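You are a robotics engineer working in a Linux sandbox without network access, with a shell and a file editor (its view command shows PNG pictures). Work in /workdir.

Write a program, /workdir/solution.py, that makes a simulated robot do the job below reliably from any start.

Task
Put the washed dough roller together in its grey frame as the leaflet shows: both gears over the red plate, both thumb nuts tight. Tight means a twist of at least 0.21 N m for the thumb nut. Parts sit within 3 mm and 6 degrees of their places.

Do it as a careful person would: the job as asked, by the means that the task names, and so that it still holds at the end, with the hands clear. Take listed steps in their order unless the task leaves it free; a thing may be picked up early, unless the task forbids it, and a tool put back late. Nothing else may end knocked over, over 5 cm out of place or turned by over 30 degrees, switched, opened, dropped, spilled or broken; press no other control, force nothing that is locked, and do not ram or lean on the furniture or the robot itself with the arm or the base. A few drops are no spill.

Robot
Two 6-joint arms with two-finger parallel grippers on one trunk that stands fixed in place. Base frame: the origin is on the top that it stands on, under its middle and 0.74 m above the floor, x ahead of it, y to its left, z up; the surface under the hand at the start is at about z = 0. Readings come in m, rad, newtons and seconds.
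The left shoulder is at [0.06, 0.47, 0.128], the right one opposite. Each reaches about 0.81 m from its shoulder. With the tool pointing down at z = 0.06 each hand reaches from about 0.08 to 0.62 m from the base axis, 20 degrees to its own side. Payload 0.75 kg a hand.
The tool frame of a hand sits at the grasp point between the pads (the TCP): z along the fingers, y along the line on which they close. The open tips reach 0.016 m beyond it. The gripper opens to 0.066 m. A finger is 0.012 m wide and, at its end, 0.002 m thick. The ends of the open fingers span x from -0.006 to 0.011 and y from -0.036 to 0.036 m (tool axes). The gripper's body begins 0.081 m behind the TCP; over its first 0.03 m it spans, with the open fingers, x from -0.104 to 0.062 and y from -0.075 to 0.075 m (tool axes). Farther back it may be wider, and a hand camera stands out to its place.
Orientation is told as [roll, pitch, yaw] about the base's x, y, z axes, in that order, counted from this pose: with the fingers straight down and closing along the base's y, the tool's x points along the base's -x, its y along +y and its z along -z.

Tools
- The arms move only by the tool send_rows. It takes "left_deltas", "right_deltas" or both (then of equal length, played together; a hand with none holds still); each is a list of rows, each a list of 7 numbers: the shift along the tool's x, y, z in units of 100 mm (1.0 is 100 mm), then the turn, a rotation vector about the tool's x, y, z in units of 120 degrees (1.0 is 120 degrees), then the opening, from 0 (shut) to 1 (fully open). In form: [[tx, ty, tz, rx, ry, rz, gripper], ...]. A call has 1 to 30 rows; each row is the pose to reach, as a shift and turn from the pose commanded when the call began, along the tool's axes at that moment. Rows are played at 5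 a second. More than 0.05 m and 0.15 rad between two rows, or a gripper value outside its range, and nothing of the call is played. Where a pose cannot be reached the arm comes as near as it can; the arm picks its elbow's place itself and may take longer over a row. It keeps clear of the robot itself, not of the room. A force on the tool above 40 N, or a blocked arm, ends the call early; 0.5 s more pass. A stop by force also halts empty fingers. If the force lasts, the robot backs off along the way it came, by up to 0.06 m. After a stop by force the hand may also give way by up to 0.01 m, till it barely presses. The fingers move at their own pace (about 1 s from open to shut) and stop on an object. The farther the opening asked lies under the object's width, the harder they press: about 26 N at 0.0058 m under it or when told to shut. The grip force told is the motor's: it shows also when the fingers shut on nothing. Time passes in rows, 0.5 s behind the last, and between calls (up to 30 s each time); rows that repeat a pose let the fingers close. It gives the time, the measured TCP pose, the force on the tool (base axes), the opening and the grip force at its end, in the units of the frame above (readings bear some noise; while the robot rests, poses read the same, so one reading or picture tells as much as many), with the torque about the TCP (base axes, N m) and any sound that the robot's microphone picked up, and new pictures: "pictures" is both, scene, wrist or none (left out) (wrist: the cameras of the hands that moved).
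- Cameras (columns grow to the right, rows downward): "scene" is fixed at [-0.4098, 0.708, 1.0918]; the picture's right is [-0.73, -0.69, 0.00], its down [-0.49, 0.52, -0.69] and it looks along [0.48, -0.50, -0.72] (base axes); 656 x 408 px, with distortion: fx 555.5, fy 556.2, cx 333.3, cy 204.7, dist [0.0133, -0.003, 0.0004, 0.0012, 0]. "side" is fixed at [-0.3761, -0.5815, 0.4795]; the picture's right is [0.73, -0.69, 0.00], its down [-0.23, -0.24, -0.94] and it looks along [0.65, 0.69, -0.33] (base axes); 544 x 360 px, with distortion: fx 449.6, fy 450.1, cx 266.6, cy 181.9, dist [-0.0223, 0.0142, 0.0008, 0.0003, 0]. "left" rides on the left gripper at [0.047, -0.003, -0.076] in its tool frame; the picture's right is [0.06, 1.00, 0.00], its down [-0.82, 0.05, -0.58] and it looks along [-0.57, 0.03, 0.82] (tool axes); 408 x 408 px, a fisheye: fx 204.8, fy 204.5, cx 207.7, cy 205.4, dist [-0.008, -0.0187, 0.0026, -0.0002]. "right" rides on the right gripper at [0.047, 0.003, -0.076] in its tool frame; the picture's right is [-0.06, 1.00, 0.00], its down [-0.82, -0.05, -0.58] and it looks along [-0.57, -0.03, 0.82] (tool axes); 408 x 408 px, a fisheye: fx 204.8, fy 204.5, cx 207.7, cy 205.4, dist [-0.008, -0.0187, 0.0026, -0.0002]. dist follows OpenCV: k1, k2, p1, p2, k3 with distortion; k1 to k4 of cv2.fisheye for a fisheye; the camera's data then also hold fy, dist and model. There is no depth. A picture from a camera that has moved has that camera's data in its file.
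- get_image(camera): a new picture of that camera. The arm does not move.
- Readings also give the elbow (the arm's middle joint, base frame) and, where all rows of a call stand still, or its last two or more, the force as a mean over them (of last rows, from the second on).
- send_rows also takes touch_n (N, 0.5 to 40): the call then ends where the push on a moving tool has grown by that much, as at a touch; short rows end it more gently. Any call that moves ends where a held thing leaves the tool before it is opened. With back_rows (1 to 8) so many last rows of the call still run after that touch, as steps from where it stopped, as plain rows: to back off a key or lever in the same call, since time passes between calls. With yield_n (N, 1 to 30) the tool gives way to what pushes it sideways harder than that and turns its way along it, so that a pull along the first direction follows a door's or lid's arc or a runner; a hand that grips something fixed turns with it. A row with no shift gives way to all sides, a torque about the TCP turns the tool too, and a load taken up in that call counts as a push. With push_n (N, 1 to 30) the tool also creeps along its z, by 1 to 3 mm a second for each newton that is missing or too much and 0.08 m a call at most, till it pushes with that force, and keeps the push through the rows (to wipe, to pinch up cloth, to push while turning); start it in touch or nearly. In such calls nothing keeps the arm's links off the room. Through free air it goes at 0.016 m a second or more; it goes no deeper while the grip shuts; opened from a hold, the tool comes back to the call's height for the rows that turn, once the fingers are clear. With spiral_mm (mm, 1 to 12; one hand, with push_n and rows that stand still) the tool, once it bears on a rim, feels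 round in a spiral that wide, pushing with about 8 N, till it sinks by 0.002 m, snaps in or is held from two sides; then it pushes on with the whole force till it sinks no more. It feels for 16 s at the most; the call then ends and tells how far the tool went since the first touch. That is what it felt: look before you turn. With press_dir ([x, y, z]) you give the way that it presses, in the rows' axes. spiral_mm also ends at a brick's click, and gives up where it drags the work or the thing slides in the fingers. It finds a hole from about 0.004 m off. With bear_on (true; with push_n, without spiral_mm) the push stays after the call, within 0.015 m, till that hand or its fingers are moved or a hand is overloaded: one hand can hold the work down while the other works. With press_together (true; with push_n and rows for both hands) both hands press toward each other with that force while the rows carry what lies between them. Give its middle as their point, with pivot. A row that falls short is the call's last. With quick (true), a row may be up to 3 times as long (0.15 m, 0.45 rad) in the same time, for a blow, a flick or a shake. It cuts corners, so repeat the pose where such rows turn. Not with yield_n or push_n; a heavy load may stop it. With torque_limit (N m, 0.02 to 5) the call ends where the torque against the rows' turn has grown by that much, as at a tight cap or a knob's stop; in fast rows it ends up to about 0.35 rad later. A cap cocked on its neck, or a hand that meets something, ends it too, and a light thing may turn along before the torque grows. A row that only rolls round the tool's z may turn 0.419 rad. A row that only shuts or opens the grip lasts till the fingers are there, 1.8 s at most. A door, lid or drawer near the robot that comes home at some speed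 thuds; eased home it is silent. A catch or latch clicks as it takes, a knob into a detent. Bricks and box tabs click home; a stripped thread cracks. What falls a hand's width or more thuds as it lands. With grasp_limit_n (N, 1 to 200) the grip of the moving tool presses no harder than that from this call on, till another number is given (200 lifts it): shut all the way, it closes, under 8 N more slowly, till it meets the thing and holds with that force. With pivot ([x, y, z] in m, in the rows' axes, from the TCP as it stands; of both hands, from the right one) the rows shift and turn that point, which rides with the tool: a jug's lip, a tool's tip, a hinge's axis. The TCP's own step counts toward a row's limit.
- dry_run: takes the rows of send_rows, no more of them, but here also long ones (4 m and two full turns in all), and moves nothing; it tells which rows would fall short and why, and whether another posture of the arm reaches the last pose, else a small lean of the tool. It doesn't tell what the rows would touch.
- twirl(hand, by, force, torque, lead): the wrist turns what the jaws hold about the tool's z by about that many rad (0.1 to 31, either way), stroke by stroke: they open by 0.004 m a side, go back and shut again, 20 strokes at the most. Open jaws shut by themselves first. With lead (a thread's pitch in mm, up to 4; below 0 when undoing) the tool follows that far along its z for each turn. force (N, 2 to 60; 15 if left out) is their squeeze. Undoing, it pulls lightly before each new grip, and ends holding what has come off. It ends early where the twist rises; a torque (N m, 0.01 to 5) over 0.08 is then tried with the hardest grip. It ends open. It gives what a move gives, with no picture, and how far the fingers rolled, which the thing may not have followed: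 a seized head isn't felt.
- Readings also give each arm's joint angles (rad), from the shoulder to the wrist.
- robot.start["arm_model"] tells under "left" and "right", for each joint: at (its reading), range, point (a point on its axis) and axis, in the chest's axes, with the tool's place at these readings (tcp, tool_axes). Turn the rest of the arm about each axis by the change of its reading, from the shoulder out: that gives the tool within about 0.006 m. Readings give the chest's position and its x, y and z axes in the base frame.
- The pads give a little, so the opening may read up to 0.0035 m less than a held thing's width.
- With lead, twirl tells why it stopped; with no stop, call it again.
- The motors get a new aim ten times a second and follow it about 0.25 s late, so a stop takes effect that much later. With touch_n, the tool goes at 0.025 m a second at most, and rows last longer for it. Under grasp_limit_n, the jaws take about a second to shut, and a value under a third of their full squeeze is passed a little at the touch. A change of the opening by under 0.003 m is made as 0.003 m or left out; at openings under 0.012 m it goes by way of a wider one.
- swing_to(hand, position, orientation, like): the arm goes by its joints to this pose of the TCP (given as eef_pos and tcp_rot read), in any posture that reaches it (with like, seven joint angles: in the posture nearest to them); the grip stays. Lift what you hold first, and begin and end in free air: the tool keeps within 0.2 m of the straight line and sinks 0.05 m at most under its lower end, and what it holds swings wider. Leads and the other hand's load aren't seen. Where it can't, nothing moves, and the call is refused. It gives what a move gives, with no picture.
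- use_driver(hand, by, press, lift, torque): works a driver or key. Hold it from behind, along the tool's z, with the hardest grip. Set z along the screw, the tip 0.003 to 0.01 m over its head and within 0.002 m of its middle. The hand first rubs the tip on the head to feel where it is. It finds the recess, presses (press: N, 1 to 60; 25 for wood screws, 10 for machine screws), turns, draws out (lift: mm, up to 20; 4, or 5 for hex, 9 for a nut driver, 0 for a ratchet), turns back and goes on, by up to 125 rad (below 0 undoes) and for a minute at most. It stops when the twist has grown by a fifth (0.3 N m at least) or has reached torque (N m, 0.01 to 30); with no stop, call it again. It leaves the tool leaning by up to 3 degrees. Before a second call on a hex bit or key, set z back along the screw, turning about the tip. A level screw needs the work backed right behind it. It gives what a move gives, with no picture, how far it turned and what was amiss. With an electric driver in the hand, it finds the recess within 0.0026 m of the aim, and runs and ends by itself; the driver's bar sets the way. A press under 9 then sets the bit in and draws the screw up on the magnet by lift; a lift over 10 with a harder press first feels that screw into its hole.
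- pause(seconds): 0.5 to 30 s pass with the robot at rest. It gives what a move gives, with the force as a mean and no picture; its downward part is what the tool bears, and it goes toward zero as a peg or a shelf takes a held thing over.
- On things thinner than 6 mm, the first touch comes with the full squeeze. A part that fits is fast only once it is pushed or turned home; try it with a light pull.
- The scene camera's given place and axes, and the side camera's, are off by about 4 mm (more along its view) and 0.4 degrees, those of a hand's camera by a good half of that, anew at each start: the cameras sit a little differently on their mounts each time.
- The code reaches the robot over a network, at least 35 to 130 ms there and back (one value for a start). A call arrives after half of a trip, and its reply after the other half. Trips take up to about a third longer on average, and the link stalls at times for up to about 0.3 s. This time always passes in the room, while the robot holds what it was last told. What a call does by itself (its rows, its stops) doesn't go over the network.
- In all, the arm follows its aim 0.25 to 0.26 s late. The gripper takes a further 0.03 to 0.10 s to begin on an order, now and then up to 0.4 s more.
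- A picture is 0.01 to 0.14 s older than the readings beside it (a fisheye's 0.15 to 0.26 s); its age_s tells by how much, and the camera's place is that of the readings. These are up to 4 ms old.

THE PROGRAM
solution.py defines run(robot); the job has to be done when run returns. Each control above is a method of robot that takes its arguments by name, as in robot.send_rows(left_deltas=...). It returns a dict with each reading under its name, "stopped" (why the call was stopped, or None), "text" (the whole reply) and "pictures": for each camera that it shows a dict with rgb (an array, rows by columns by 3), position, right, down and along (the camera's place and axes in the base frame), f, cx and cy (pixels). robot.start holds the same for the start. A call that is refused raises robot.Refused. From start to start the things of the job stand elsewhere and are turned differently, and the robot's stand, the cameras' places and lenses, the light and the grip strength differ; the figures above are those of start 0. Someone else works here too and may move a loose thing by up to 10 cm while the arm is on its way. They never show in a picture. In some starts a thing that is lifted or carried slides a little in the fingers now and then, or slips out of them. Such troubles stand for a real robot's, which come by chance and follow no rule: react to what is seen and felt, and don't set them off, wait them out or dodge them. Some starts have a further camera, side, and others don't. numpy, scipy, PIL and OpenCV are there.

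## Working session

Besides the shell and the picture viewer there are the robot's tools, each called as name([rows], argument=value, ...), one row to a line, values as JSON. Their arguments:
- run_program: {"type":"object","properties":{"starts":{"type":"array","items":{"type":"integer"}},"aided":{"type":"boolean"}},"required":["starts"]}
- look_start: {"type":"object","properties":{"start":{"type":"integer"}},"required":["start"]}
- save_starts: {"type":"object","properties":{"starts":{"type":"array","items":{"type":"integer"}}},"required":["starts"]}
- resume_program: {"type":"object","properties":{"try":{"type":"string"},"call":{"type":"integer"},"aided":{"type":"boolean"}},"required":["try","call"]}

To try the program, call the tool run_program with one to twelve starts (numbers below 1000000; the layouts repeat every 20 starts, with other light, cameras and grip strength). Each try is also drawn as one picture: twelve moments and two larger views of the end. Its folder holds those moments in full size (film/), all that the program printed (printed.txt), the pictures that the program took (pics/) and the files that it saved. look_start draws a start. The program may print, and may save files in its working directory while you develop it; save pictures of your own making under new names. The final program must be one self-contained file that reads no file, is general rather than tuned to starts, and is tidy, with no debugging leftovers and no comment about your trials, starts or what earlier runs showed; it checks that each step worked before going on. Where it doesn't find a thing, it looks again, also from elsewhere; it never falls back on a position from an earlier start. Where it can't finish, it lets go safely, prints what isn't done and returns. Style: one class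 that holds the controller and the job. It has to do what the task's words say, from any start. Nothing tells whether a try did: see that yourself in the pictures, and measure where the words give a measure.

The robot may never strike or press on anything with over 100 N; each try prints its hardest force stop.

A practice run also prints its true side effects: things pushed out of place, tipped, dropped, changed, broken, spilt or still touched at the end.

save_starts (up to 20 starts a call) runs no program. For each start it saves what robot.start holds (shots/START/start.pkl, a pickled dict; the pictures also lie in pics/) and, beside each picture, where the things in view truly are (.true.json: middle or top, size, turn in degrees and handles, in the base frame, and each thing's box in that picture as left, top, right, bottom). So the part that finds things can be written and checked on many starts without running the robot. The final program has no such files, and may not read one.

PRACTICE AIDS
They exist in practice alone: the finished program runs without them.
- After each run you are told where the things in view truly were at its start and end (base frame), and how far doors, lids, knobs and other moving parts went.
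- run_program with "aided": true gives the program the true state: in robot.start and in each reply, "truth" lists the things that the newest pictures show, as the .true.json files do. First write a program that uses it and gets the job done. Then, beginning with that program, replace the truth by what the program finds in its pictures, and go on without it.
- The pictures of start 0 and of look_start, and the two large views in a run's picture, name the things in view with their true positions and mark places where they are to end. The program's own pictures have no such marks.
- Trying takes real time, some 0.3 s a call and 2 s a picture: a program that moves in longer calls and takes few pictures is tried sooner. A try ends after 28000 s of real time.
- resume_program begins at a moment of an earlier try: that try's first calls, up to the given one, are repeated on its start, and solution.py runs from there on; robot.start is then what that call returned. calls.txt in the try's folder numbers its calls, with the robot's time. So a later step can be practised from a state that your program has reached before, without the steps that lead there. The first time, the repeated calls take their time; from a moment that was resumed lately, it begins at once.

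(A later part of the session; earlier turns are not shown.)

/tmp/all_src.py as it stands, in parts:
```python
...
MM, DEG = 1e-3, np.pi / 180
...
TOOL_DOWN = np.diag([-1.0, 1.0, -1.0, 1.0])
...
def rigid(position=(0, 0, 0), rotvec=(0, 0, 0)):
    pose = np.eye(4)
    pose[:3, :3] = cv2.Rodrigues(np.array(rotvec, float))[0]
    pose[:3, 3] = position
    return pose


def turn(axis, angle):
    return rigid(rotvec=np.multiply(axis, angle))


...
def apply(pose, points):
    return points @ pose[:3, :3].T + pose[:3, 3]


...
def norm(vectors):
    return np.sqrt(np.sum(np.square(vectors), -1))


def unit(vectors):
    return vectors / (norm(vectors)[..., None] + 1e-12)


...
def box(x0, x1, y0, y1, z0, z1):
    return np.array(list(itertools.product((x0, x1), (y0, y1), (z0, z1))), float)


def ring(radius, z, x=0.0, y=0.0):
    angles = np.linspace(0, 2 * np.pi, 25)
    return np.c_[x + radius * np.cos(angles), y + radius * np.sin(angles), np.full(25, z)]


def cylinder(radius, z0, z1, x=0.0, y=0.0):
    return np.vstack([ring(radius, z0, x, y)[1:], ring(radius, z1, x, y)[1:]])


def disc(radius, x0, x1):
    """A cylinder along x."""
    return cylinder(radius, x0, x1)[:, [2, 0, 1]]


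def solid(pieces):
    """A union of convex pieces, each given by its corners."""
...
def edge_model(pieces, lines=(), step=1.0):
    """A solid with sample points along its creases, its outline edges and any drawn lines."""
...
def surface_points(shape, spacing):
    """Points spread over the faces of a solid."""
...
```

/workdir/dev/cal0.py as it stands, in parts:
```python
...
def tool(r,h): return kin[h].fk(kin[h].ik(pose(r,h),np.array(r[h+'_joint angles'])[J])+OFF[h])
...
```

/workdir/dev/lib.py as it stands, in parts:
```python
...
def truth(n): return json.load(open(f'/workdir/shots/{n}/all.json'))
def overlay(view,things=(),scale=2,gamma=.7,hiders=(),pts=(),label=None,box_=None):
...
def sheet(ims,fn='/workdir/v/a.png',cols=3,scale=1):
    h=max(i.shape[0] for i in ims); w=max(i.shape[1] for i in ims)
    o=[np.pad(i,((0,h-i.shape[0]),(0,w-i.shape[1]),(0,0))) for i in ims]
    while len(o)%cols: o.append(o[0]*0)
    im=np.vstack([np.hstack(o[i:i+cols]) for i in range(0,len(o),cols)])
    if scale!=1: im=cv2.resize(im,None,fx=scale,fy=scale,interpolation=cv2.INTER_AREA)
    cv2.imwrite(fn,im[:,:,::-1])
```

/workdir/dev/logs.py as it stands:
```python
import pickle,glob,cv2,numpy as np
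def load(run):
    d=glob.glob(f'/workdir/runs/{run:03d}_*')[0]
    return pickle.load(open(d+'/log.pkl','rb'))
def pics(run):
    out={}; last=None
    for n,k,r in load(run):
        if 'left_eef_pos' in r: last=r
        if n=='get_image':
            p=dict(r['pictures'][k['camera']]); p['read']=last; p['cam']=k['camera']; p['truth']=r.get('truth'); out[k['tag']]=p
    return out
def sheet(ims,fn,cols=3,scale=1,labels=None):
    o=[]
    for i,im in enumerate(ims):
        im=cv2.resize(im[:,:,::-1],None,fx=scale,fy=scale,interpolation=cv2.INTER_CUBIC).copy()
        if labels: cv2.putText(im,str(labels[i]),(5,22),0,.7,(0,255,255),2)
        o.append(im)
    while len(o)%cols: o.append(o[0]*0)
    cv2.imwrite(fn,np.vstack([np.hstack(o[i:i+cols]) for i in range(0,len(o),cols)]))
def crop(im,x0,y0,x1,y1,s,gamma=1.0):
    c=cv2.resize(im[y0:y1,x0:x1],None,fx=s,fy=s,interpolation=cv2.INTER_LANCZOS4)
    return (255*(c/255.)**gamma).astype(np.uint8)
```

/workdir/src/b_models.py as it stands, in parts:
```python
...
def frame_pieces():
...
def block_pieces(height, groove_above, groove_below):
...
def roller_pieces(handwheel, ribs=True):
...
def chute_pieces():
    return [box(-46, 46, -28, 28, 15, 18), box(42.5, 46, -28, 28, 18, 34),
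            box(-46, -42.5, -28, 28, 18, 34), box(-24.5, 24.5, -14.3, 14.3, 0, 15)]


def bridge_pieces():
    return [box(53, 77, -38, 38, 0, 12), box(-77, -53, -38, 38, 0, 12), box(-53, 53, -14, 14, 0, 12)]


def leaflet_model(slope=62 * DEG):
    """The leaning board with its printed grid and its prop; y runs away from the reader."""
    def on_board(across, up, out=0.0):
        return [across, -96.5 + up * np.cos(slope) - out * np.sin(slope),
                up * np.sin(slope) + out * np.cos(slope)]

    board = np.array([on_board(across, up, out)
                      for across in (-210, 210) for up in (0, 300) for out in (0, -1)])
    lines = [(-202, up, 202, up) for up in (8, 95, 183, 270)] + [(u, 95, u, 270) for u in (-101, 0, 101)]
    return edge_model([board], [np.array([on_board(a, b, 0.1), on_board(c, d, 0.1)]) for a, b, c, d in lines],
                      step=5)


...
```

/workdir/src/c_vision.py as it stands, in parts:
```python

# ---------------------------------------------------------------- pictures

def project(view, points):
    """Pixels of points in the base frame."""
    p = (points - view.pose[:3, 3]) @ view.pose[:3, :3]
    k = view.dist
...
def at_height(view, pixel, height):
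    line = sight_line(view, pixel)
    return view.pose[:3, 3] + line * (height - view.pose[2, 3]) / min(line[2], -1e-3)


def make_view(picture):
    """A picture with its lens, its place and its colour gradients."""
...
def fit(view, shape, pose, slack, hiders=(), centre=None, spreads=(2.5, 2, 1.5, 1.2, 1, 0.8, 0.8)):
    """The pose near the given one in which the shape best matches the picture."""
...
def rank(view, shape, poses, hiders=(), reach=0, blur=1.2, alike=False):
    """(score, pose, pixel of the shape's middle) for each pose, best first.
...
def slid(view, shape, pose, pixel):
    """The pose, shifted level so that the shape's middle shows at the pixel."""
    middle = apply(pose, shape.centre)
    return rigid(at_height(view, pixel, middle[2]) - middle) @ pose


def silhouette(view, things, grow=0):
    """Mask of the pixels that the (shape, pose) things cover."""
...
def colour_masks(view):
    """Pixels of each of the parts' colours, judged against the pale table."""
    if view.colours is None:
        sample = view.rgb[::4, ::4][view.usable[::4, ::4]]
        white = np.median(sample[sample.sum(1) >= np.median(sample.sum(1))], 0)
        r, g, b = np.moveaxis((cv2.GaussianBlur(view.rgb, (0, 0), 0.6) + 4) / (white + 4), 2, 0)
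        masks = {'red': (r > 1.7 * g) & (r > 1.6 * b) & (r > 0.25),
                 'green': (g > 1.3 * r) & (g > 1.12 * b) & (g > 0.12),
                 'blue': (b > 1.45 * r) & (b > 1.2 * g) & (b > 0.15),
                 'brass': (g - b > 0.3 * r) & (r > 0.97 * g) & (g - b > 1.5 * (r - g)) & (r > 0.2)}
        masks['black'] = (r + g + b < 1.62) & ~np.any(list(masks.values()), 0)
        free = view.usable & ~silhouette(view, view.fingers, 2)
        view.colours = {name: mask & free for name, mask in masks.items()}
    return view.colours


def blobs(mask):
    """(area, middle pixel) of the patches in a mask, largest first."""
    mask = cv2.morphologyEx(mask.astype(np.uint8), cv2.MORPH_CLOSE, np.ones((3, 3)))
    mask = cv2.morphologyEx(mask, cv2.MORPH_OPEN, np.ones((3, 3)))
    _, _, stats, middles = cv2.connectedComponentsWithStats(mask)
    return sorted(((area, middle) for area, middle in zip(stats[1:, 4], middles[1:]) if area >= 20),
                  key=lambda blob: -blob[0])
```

View /workdir/v/a.png

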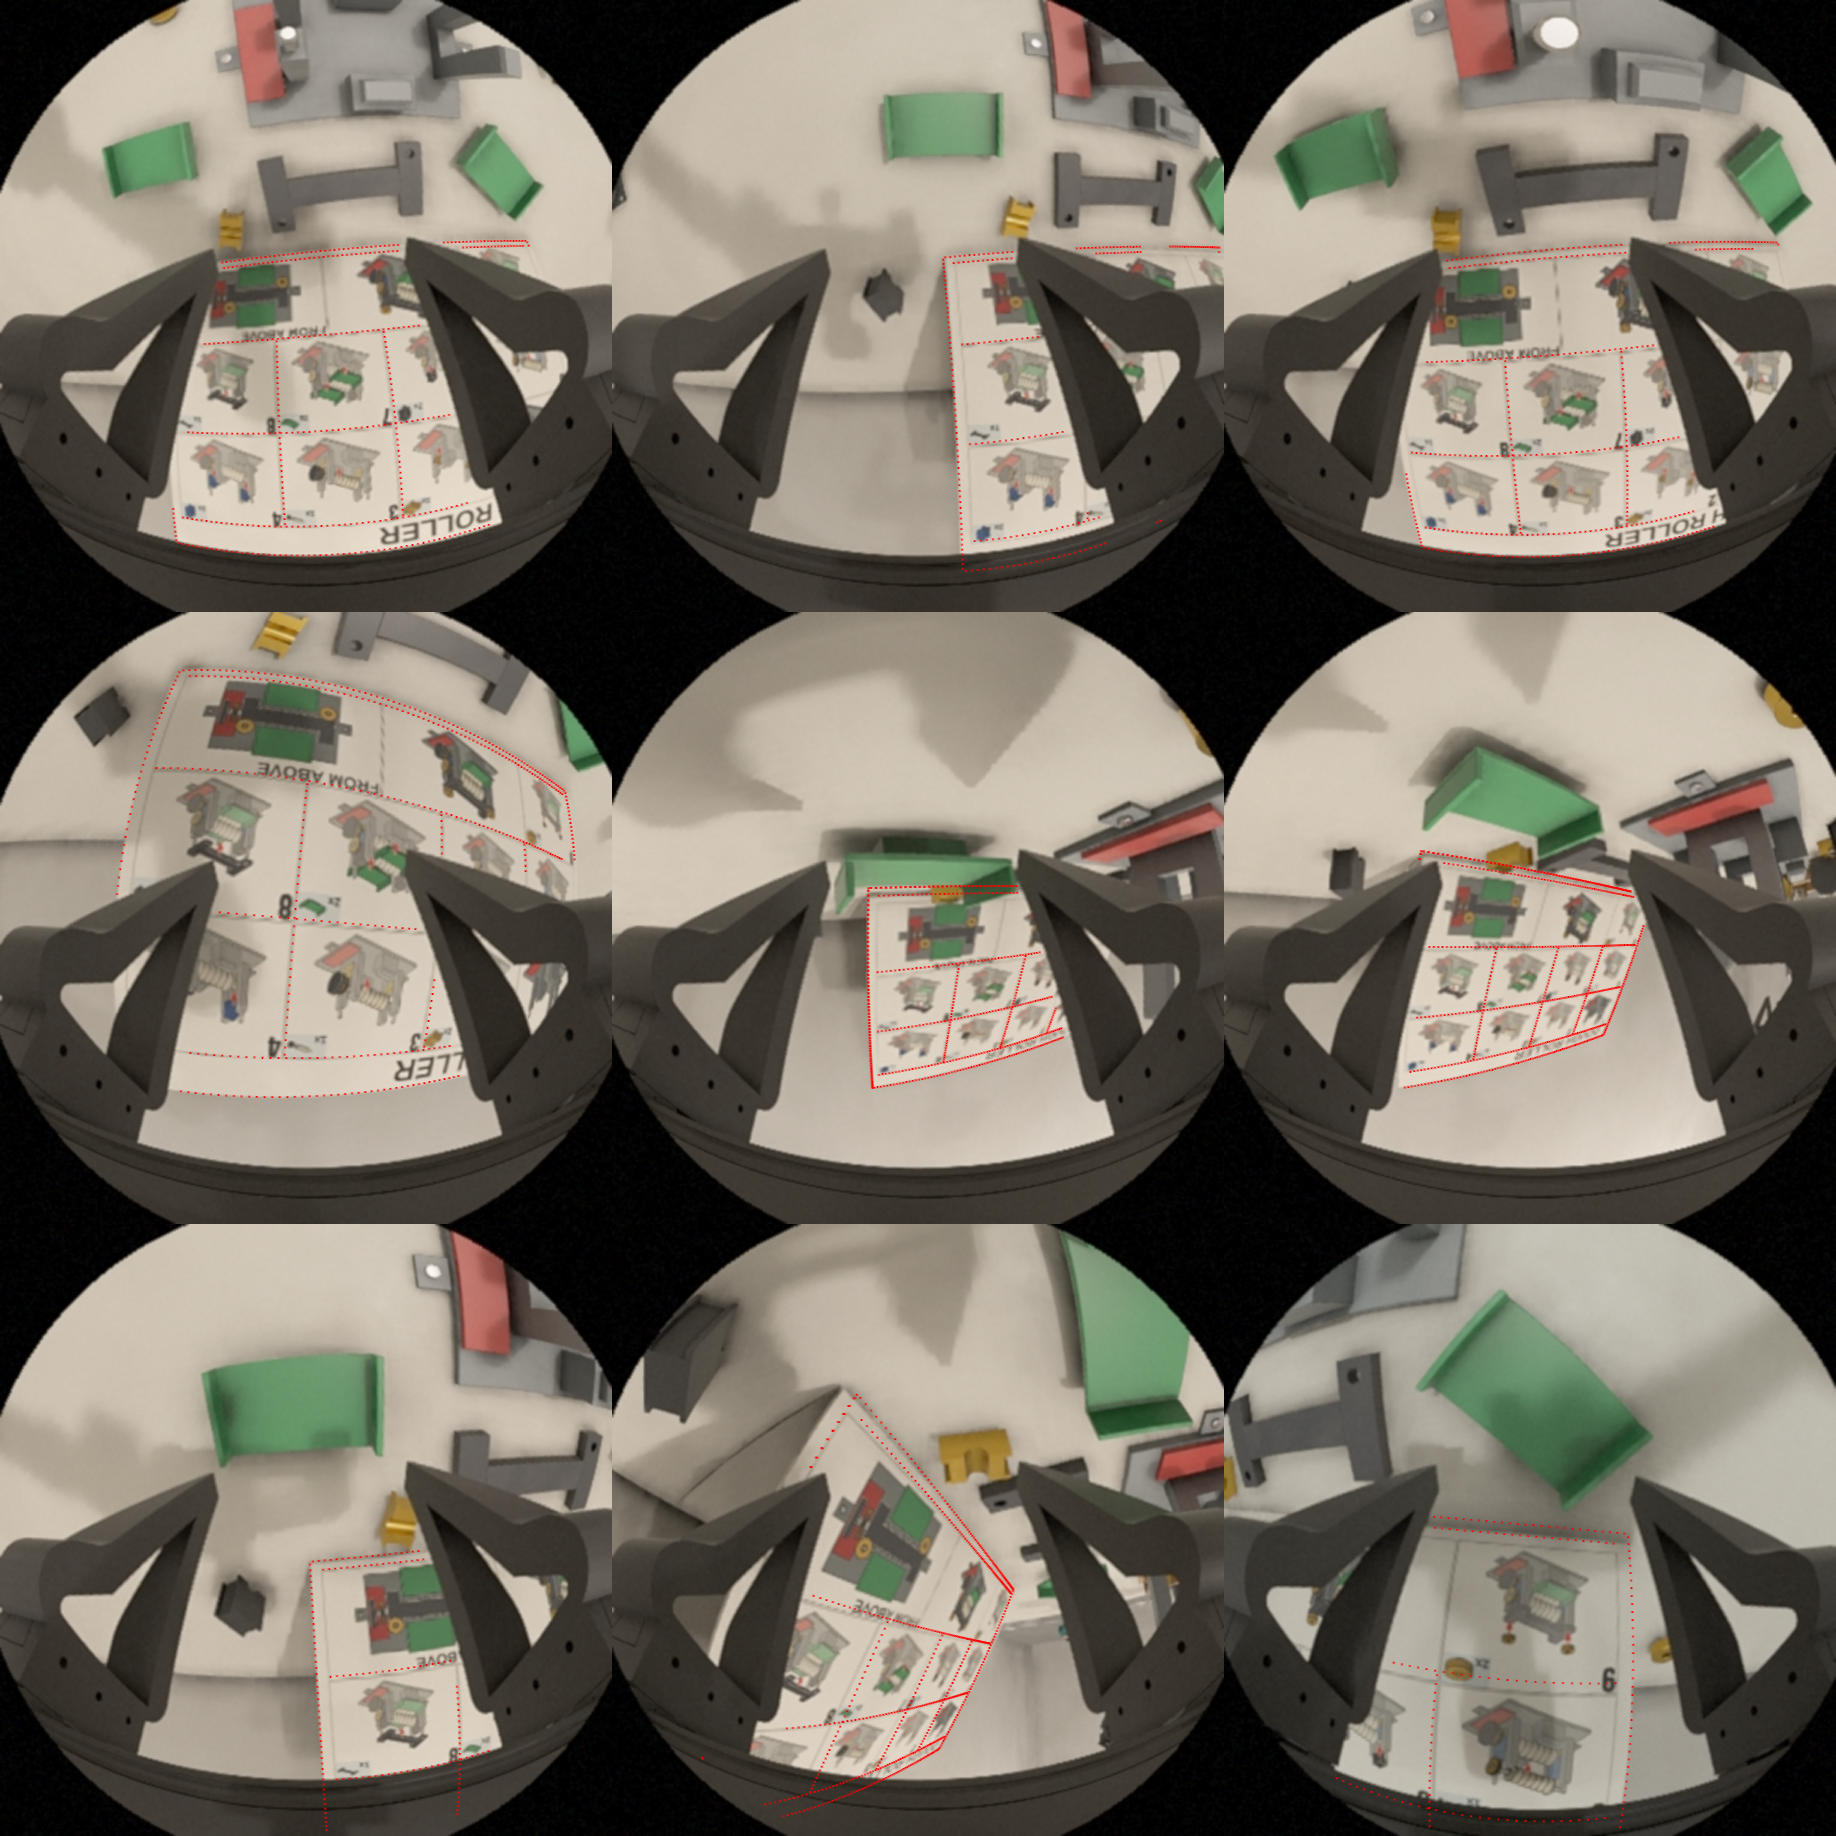

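```bash
cd /workdir; python - <<'E'
s=open('src/b_models.py').read()
s=s[:s.index('def leaflet_model')]
s+='''def leaflet_model():
    """The leaning board with its printed grid; y runs away from the reader."""
    def on_board(points):
        return apply(turn(X, 62 * DEG), np.array(points, float))

    lines = [[(-202, up, 0.1), (202, up, 0.1)] for up in (8, 95, 183, 270)]
    lines += [[(across, 95, 0.1), (across, 270, 0.1)] for across in (-101, 0, 101)]
    return edge_model([on_board(box(-210, 210, 0, 300, -1, 0))], map(on_board, lines), step=5)


FRAME = edge_model(frame_pieces(), step=2)
RED_PLATE = np.array([96, 0, 12.5]) * MM
LEAFLET = leaflet_model()
LEAFLET_STAND = solid([np.vstack([box(-210, 210, -10, 185, 0, 0), box(-210, 210, 135, 145, 267, 267)])])
REST = solid([box(-75, 75, -80, 80, 0, 12), box(55, 75, -80, 80, 0, 39), box(-75, -55, -80, 80, 0, 39)])
ROBOT_FEET = solid([cylinder(50, 0, 700), cylinder(105, 0, 30, 60, 470), cylinder(105, 0, 30, 60, -470),
                    cylinder(70, 0, 190, 60, 470), cylinder(70, 0, 190, 60, -470)])


# ---------------------------------------------------------------- the hand, in the tool's axes

FULL_OPENING = 0.066
PINCH = np.array([2.5, 0, 15.4]) * MM
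FINGER_PIECES = [np.vstack([box(-1.6, 8, 0, 3, 15, 15.4), box(-13, 14.5, 3.3, 22, -20, -20),
                            box(-25, 21, 5.5, 27, -45, -45)]),
                 box(-29, 29.5, 6.5, 29, -62, -41), box(-21, 20, 7.5, 28, -74, -60)]
FINGERS = {side: solid([piece * [1, side, 1] for piece in FINGER_PIECES]) for side in (1, -1)}
FINGER_POINTS = surface_points(FINGERS[1], 4.5 * MM)
RAIL = solid([box(-22, 19, -75, 75, -100, -73)])
PALM_POINTS = np.vstack([
    surface_points(RAIL, 6 * MM),
    surface_points(solid([box(-33, 28, -30, 30, -130, -84), box(-102, -48, -21, 21, -150, -90),
                          box(38, 55, -9, 9, -95, -72)]), 7 * MM),
    surface_points(solid([box(-35, 35, -35, 35, -235, -130)]), 20 * MM)])


def hand_points(opening):
    finger = FINGER_POINTS + Y * opening / 2
    return np.vstack([finger, finger * [1, -1, 1], PALM_POINTS])


def finger_lines(opening):
    """Points and directions of the finger edges that the hand camera sees against the room."""
    corners = np.array([(7.96, 0, 15.4), (-0.9, -0.15, 14.9), (-23.1, 6.1, -45.6),
                        (7.95, 3.56, 15.6), (14.2, 22.2, -19.9)]) * MM + Y * opening / 2
    points, along = [], []
    for a, b, count in ((0, 1, 8), (1, 2, 30), (3, 4, 25)):
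        for side in (1, -1):
            start, end = corners[[a, b]] * [1, side, 1]
            points += list(start + np.linspace(0.1, 0.92, count)[:, None] * (end - start))
            along += [unit(end - start)] * count
    return np.array(points), np.array(along)


# ---------------------------------------------------------------- the parts and the steps

def pinches(point, yaws, width, tilts, beyond=0.0, pinch=PINCH, cost=0.0):
    """Grasps of a part with the fingertips at a point of it, leaning about the closing line."""
    return [Bunch(tool=rigid(np.multiply(point, MM), Z * yaw * DEG) @ TOOL_DOWN @ turn(Y, tilt * DEG)
                  @ rigid(Z * beyond * MM - pinch), width=width * MM, cost=cost + (tilt / 25) ** 2)
            for yaw in yaws for tilt in tilts]


def make_kind(name, colour, pieces, grasps, seats, entry, **more):
    """A kind of part. `entry` is the height over its seat at which it first has to fit."""
    kind = Bunch(name=name, colour=colour, shape=edge_model(pieces, more.pop('lines', ())), grasps=grasps,
                 seats=[rigid(np.multiply(seat, MM)) for seat in seats], entry=entry * MM,
                 alike=[np.eye(4), turn(Z, np.pi)], yaws=np.arange(0, 180, 10) * DEG, rests=[np.eye(4)],
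                 drops=[0.0], mass=0.03, spin=None, hover=(entry + 22) * MM)
    kind.body = kind.patch = kind.shape
    vars(kind).update(more)
    kind.skin = surface_points(kind.body, 7 * MM)
    return kind


def block_kind(name, colour, height, grooves, seat, tips, **more):
    return make_kind(name, colour, block_pieces(height, *grooves), pinches((0, 0, tips), [90], 23, TILTS),
                     [(65, 0, seat), (-65, 0, seat)], 128 - seat, **more)


def roller_kind(name, handwheel, seat, balance):
    return make_kind(
        name, 'brass', roller_pieces(handwheel),
        pinches((balance, 0, 0), [0, 180], 40, (-30, -20, -10, 0, 10, 20, 30), beyond=8), [(0, 0, seat)], 6,
        alike=[turn(X, lean * DEG) for lean in (0, -8, 8, -16, 16, -25, 25)],
        yaws=np.arange(0, 360, 6) * DEG, rests=[rigid(Z * 36 * MM)], mass=0.25, spin=0,
        hover=(152 - seat) * MM, body=solid(roller_pieces(handwheel, ribs=False)),
        patch=solid([disc(21, 83.2, 92.6)]))


TILTS = (-40, -30, -20, -10, 0, 10, 20, 30, 40)
STEPS = [
    block_kind('lower bearing block', 'brass', 18, (1, 0), 30, 6, drops=np.arange(0, 0.041, 0.004)),
    roller_kind('handwheel roller', True, 47.5, 15.3),
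    block_kind('middle bearing block', 'blue', 41, (1, 1), 48, 26),
    roller_kind('plain roller', False, 88.5, 7.7),
    block_kind('upper bearing block', 'black', 38, (0, 1), 89, 25),
    make_kind('dough chute', 'green', chute_pieces(),
              [grasp for y in (0, -10, 10) for grasp in
               pinches((44.25, y, 22), [90, -90], 3.5, TILTS, cost=(y / 8) ** 2)],
              [(0, 53, 45.6), (0, -53, 45.6)], 12.7),
    make_kind('bridge bar', 'black', bridge_pieces(), pinches((0, 0, 4), [0], 28, TILTS), [(0, 0, 128)], 28,
              lines=[ring(4.5, 12.05, 65 * side, 27 * side) for side in (1, -1)]),
    make_kind('thumb nut', 'brass', [cylinder(15, 5.5, 16), cylinder(9, 0, 5.5)],
              pinches((0, 0, 5), [0], 30, (0,), pinch=PINCH * Z), [(65, 27, 140), (-65, -27, 140)], 16,
              lines=[ring(4.2, 16.05)], alike=[turn(Z, yaw * DEG) for yaw in range(0, 360, 30)],
              yaws=[0.0], spin=2)]
'''
open('src/b_models.py','w').write(s)
s=open('src/c_vision.py').read()
s+='''

def match(view, kind, pose, slack, hiders, centre=None, **options):
    """The fit of a part, scored by its edges and by how well its colour fills its outline."""
    result = fit(view, kind.shape, pose, slack, hiders, centre, **options)
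    outline = silhouette(view, [(kind.patch, result.pose)])
    colour = colour_masks(view)[kind.colour]
    free = view.free & ~silhouette(view, [(shape, place) for shape, place in hiders if before(
        view, apply(place, shape.centre), apply(result.pose, kind.patch.centre))], 1)
    rim = (cv2.dilate(outline.astype(np.uint8), np.ones((9, 9))) > 0) & ~silhouette(
        view, [(kind.patch, result.pose)] + list(hiders), 1)
    result.filled = (colour & outline & free).sum() / ((outline & free).sum() + 1)
    spilt = (colour & rim).sum() / ((outline & free).sum() + 1)
    result.score = result.quality * min(1.0, result.filled + 0.25) / (1 + 2 * spilt)
    return result


def before(view, near, far):
    return norm(near - view.pose[:3, 3]) < norm(far - view.pose[:3, 3])


def identify(view, kind, pixel, hiders, rests):
    """The best match of a kind of part whose colour shows round the pixel, or None."""
    poses = []
    for rest, yaw in itertools.product(rests, kind.yaws):
        pose = turn(Z, yaw) @ rest
        middle = apply(pose, kind.patch.centre)
        poses.append(rigid(at_height(view, pixel, middle[2]) - middle) @ pose)
    reach = int(np.clip(1.5 / norm(poses[0][:3, 3] - view.pose[:3, 3]), 3, 9))
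    matches = [match(view, kind, slid(view, kind.shape, pose, middle), LYING_SLACK, hiders)
               for _, pose, middle in rank(view, kind.shape, poses, hiders, reach)[:3]]
    return max(matches, key=lambda found: found.score, default=None)
'''
s=s.replace('''        free = view.usable & ~silhouette(view, view.fingers, 2)
        view.colours = {name: mask & free for name, mask in masks.items()}''','''        view.free = view.usable & ~silhouette(view, view.fingers, 2)
        view.colours = {name: mask & view.free for name, mask in masks.items()}''')
s=s.replace('''# ---------------------------------------------------------------- pictures
''','''# ---------------------------------------------------------------- pictures

LYING_SLACK = (8 * MM, 8 * MM, 2.5 * MM, 0.6 * DEG, 0.6 * DEG, 10 * DEG)

''')
open('src/c_vision.py','w').write(s)
E
cd dev; cat > t17.py <<'E'
from lib import *
import logs,cal0
P={**logs.pics(3),**logs.pics(4)}
def V(t):
    p=P[t]; v=make_view(p); off=rigid([.0045,0,0]); v.pose=off@cal0.cam(p); T=off@cal0.tool(p['read'],p['cam']); w=p['read'][p['cam']+'_gripper_width']
    v.fingers=[(FINGERS[s],T@rigid(Y*s*w/2)) for s in(1,-1)]+[(RAIL,T)]; return v
F=rigid([.2755,.018,0],[0,0,-np.pi/2]); LF=rigid([.4915,.004,0],[0,0,-np.pi/2]); TR=truth(0)
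print(len(FINGER_POINTS),len(PALM_POINTS),[len(k.skin) for k in STEPS])
if __name__=='__main__':
  ims=[]
  for t in sys.argv[1:]:
    v=V(t); t0=time.time(); fx=[(FRAME,F),(LEAFLET,LF)]; ms=colour_masks(v); known=silhouette(v,fx+[(ROBOT_FEET,np.eye(4))][:0],2); th=[]
    for c in('brass','blue','green','black'):
        for area,px in blobs(ms[c]&~known):
            pl=at_height(v,px,.015); d=norm(pl-v.pose[:3,3]); size=area*(d/205)**2*1e6
            if not(-.05<pl[0]<.72 and abs(pl[1])<.5 and d<.55 and 100<size<12000): continue
            o=[]
            for k in STEPS:
                if k.colour==c:
                    m=identify(v,k,px,fx,k.rests)
                    if m: o.append((m.score,k,m))
            o.sort(key=lambda a:-a[0])
            if not o: continue
            s,k,m=o[0]; mid=apply(m.pose,k.shape.centre); e=min(((norm(mid-x['centre']),x) for x in TR if x['name']==k.name),key=lambda a:a[0])
            print(t,c,'d%.2f a%d'%(d,size),k.name[:9],'s%.2f q%.2f f%.2f sh%.2f'%(s,m.quality,m.filled,m.shown),'next',[round(float(a[0]),2) for a in o[1:2]],np.round((mid-e[1]['centre'])*1e3).astype(int),int((np.degrees(np.arctan2(m.pose[1,0],m.pose[0,0]))-e[1]['yaw']+90)%180-90),'' if e[0]<.012 else 'WRONG')
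            if s>.3: th.append((k.shape,m.pose))
    print(t,'time %.2f'%(time.time()-t0))
    ims.append(overlay(v,th,1.5,label=t))
  sheet(ims)
E
time python t17.py R9 R12 L4 L6 L9 L10
```

```text
643 1539 [68, 730, 128, 610, 128, 248, 380, 68]
R9 brass d0.26 a700 thumb nut s0.80 q0.80 f0.84 sh1.00 next [0.35] [ 7 -2 -1] -19 
R9 brass d0.30 a557 lower bea s0.62 q0.67 f0.68 sh1.00 next [0.48] [ 9 -1  1] 0 
R9 brass d0.37 a169 thumb nut s0.59 q0.62 f0.71 sh0.55 next [0.45] [-22 296   1] -18 WRONG
R9 blue d0.31 a1526 middle be s0.72 q0.72 f0.84 sh0.93 next [] [ 8 -2  0] 0 
R9 blue d0.29 a1100 middle be s0.67 q0.68 f0.75 sh1.00 next [] [10 -1  2] 0 
R9 green d0.27 a4974 dough chu s0.79 q0.79 f0.96 sh0.81 next [] [10 -2 -3] 0 
R9 green d0.39 a3788 dough chu s0.78 q0.78 f0.91 sh1.00 next [] [11  1 -1] 0 
R9 black d0.29 a2865 upper bea s0.33 q0.49 f0.85 sh1.00 next [0.26] [-102  191   -1] 67 WRONG
R9 black d0.37 a2781 upper bea s0.32 q0.49 f0.83 sh0.86 next [0.2] [-120 -107   -2] -64 WRONG
R9 black d0.26 a679 bridge ba s0.14 q0.36 f0.14 sh0.70 next [0.14] [ -75 -179   -2] -1 WRONG
R9 black d0.41 a1001 upper bea s0.40 q0.47 f0.74 sh0.66 next [0.39] [27 98  0] 88 WRONG
R9 black d0.32 a527 bridge ba s0.33 q0.50 f0.42 sh0.22 next [0.31] [-12  60   0] -84 WRONG
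R9 black d0.28 a229 upper bea s0.24 q0.60 f0.16 sh1.00 next [0.07] [   5 -187   -3] -49 WRONG
R9 black d0.35 a335 upper bea s0.17 q0.41 f0.18 sh1.00 next [0.14] [251  43  -1] 2 WRONG
R9 black d0.26 a142 upper bea s0.18 q0.52 f0.11 sh1.00 next [0.09] [-148  116    1] -53 WRONG
R9 time 3.05
R12 brass d0.28 a673 lower bea s0.68 q0.68 f0.77 sh0.87 next [0.44] [10 -2  1] 0 
R12 green d0.29 a5085 dough chu s0.76 q0.76 f0.92 sh1.00 next [] [ 9 -1  2] 0 
R12 green d0.31 a4918 dough chu s0.80 q0.80 f0.92 sh0.99 next [] [10  0  1] 0 
R12 black d0.26 a7922 bridge ba s0.46 q0.54 f0.86 sh0.97 next [0.22] [ 10 -10   4] 0 WRONG
R12 black d0.29 a327 upper bea s0.17 q0.44 f0.16 sh1.00 next [0.11] [249  24   0] 6 WRONG
R12 time 1.06
L4 brass d0.26 a789 lower bea s0.68 q0.70 f0.72 sh1.00 next [0.44] [11 -3  3] 0 
L4 brass d0.35 a227 thumb nut s0.81 q0.85 f0.70 sh0.64 next [0.37] [ 9 -4  0] -16 
L4 blue d0.31 a798 middle be s0.68 q0.68 f0.78 sh0.60 next [] [ 8 -3 -1] 0 
L4 green d0.27 a4410 dough chu s0.82 q0.82 f0.92 sh0.71 next [] [10 -1  1] 0 
L4 green d0.38 a2181 dough chu s0.74 q0.74 f0.83 sh0.62 next [] [ 9 -2  1] 0 
L4 black d0.27 a3171 upper bea s0.27 q0.41 f0.90 sh1.00 next [0.26] [268 -27   0] -54 WRONG
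L4 black d0.41 a4105 bridge ba s0.28 q0.47 f0.68 sh0.73 next [0.27] [-470   11    2] -82 WRONG
L4 black d0.27 a1506 upper bea s0.72 q0.75 f0.86 sh1.00 next [0.1] [ 8 -2 -1] 0 
L4 black d0.34 a2033 upper bea s0.22 q0.37 f0.83 sh0.85 next [0.19] [-94 -72   3] -37 WRONG
L4 black d0.27 a729 upper bea s0.44 q0.50 f0.64 sh0.76 next [0.2] [ 38 105  -3] -83 WRONG
L4 black d0.25 a276 upper bea s0.15 q0.40 f0.15 sh1.00 next [0.12] [242  45   4] -61 WRONG
L4 black d0.34 a228 upper bea s0.21 q0.56 f0.16 sh1.00 next [0.12] [-152  134   -2] -13 WRONG
L4 time 2.44
L6 brass d0.19 a825 handwheel s0.68 q0.76 f0.65 sh1.00 next [0.67] [9 0 0] 0 
L6 brass d0.21 a667 lower bea s0.57 q0.67 f0.60 sh1.00 next [0.39] [ 9 -2  0] 0 
L6 black d0.18 a9129 bridge ba s0.35 q0.45 f0.89 sh0.92 next [0.17] [-206  306    0] 16 WRONG
L6 black d0.24 a7978 bridge ba s0.26 q0.37 f0.77 sh0.88 next [0.22] [-291  451    1] -13 WRONG
L6 black d0.19 a1562 upper bea s0.34 q0.48 f0.60 sh1.00 next [0.19] [ 45 106   3] 67 WRONG
L6 black d0.18 a267 upper bea s0.25 q0.59 f0.32 sh1.00 next [0.21] [ 41 133   0] -31 WRONG
L6 black d0.18 a218 upper bea s0.28 q0.62 f0.26 sh1.00 next [0.18] [ 14 145  -4] -45 WRONG
L6 black d0.18 a178 upper bea s0.19 q0.51 f0.20 sh1.00 next [0.16] [ 13 129   3] -40 WRONG
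L6 black d0.21 a204 upper bea s0.28 q0.55 f0.36 sh1.00 next [0.17] [129 172   1] -42 WRONG
L6 time 1.85
L9 brass d0.19 a810 lower bea s0.73 q0.73 f0.82 sh0.97 next [0.43] [ 9 -3  0] 0 
L9 brass d0.17 a556 plain rol s0.73 q0.75 f0.73 sh0.45 next [0.69] [-78 -22   0] 0 WRONG
L9 brass d0.19 a526 plain rol s0.74 q0.74 f0.74 sh0.47 next [0.58] [11  0  0] 0 
L9 black d0.17 a7173 upper bea s0.29 q0.51 f0.92 sh1.00 next [0.24] [ 58 155   0] 56 WRONG
L9 black d0.23 a867 upper bea s0.78 q0.79 f0.93 sh0.37 next [0.14] [ 9 -2  1] 0 
L9 black d0.17 a344 upper bea s0.27 q0.53 f0.29 sh1.00 next [0.21] [  9 149  -8] -50 WRONG
L9 time 1.74
L10 brass d0.17 a939 handwheel s0.57 q0.71 f0.57 sh0.61 next [0.55] [9 0 1] 0 
L10 brass d0.14 a608 lower bea s0.76 q0.81 f0.69 sh1.00 next [0.45] [ 8 -2  2] 0 
L10 blue d0.20 a183 middle be s0.31 q0.52 f0.33 sh0.31 next [] [10 11 -1] -57 WRONG
L10 black d0.16 a5947 upper bea s0.26 q0.51 f0.49 sh1.00 next [0.24] [ 30 137   2] 53 WRONG
L10 black d0.16 a1529 upper bea s0.81 q0.81 f0.93 sh1.00 next [0.16] [ 8 -2  1] 0 
L10 time 1.30
real	0m15.573s
user	0m23.240s
sys	0m0.379s
```

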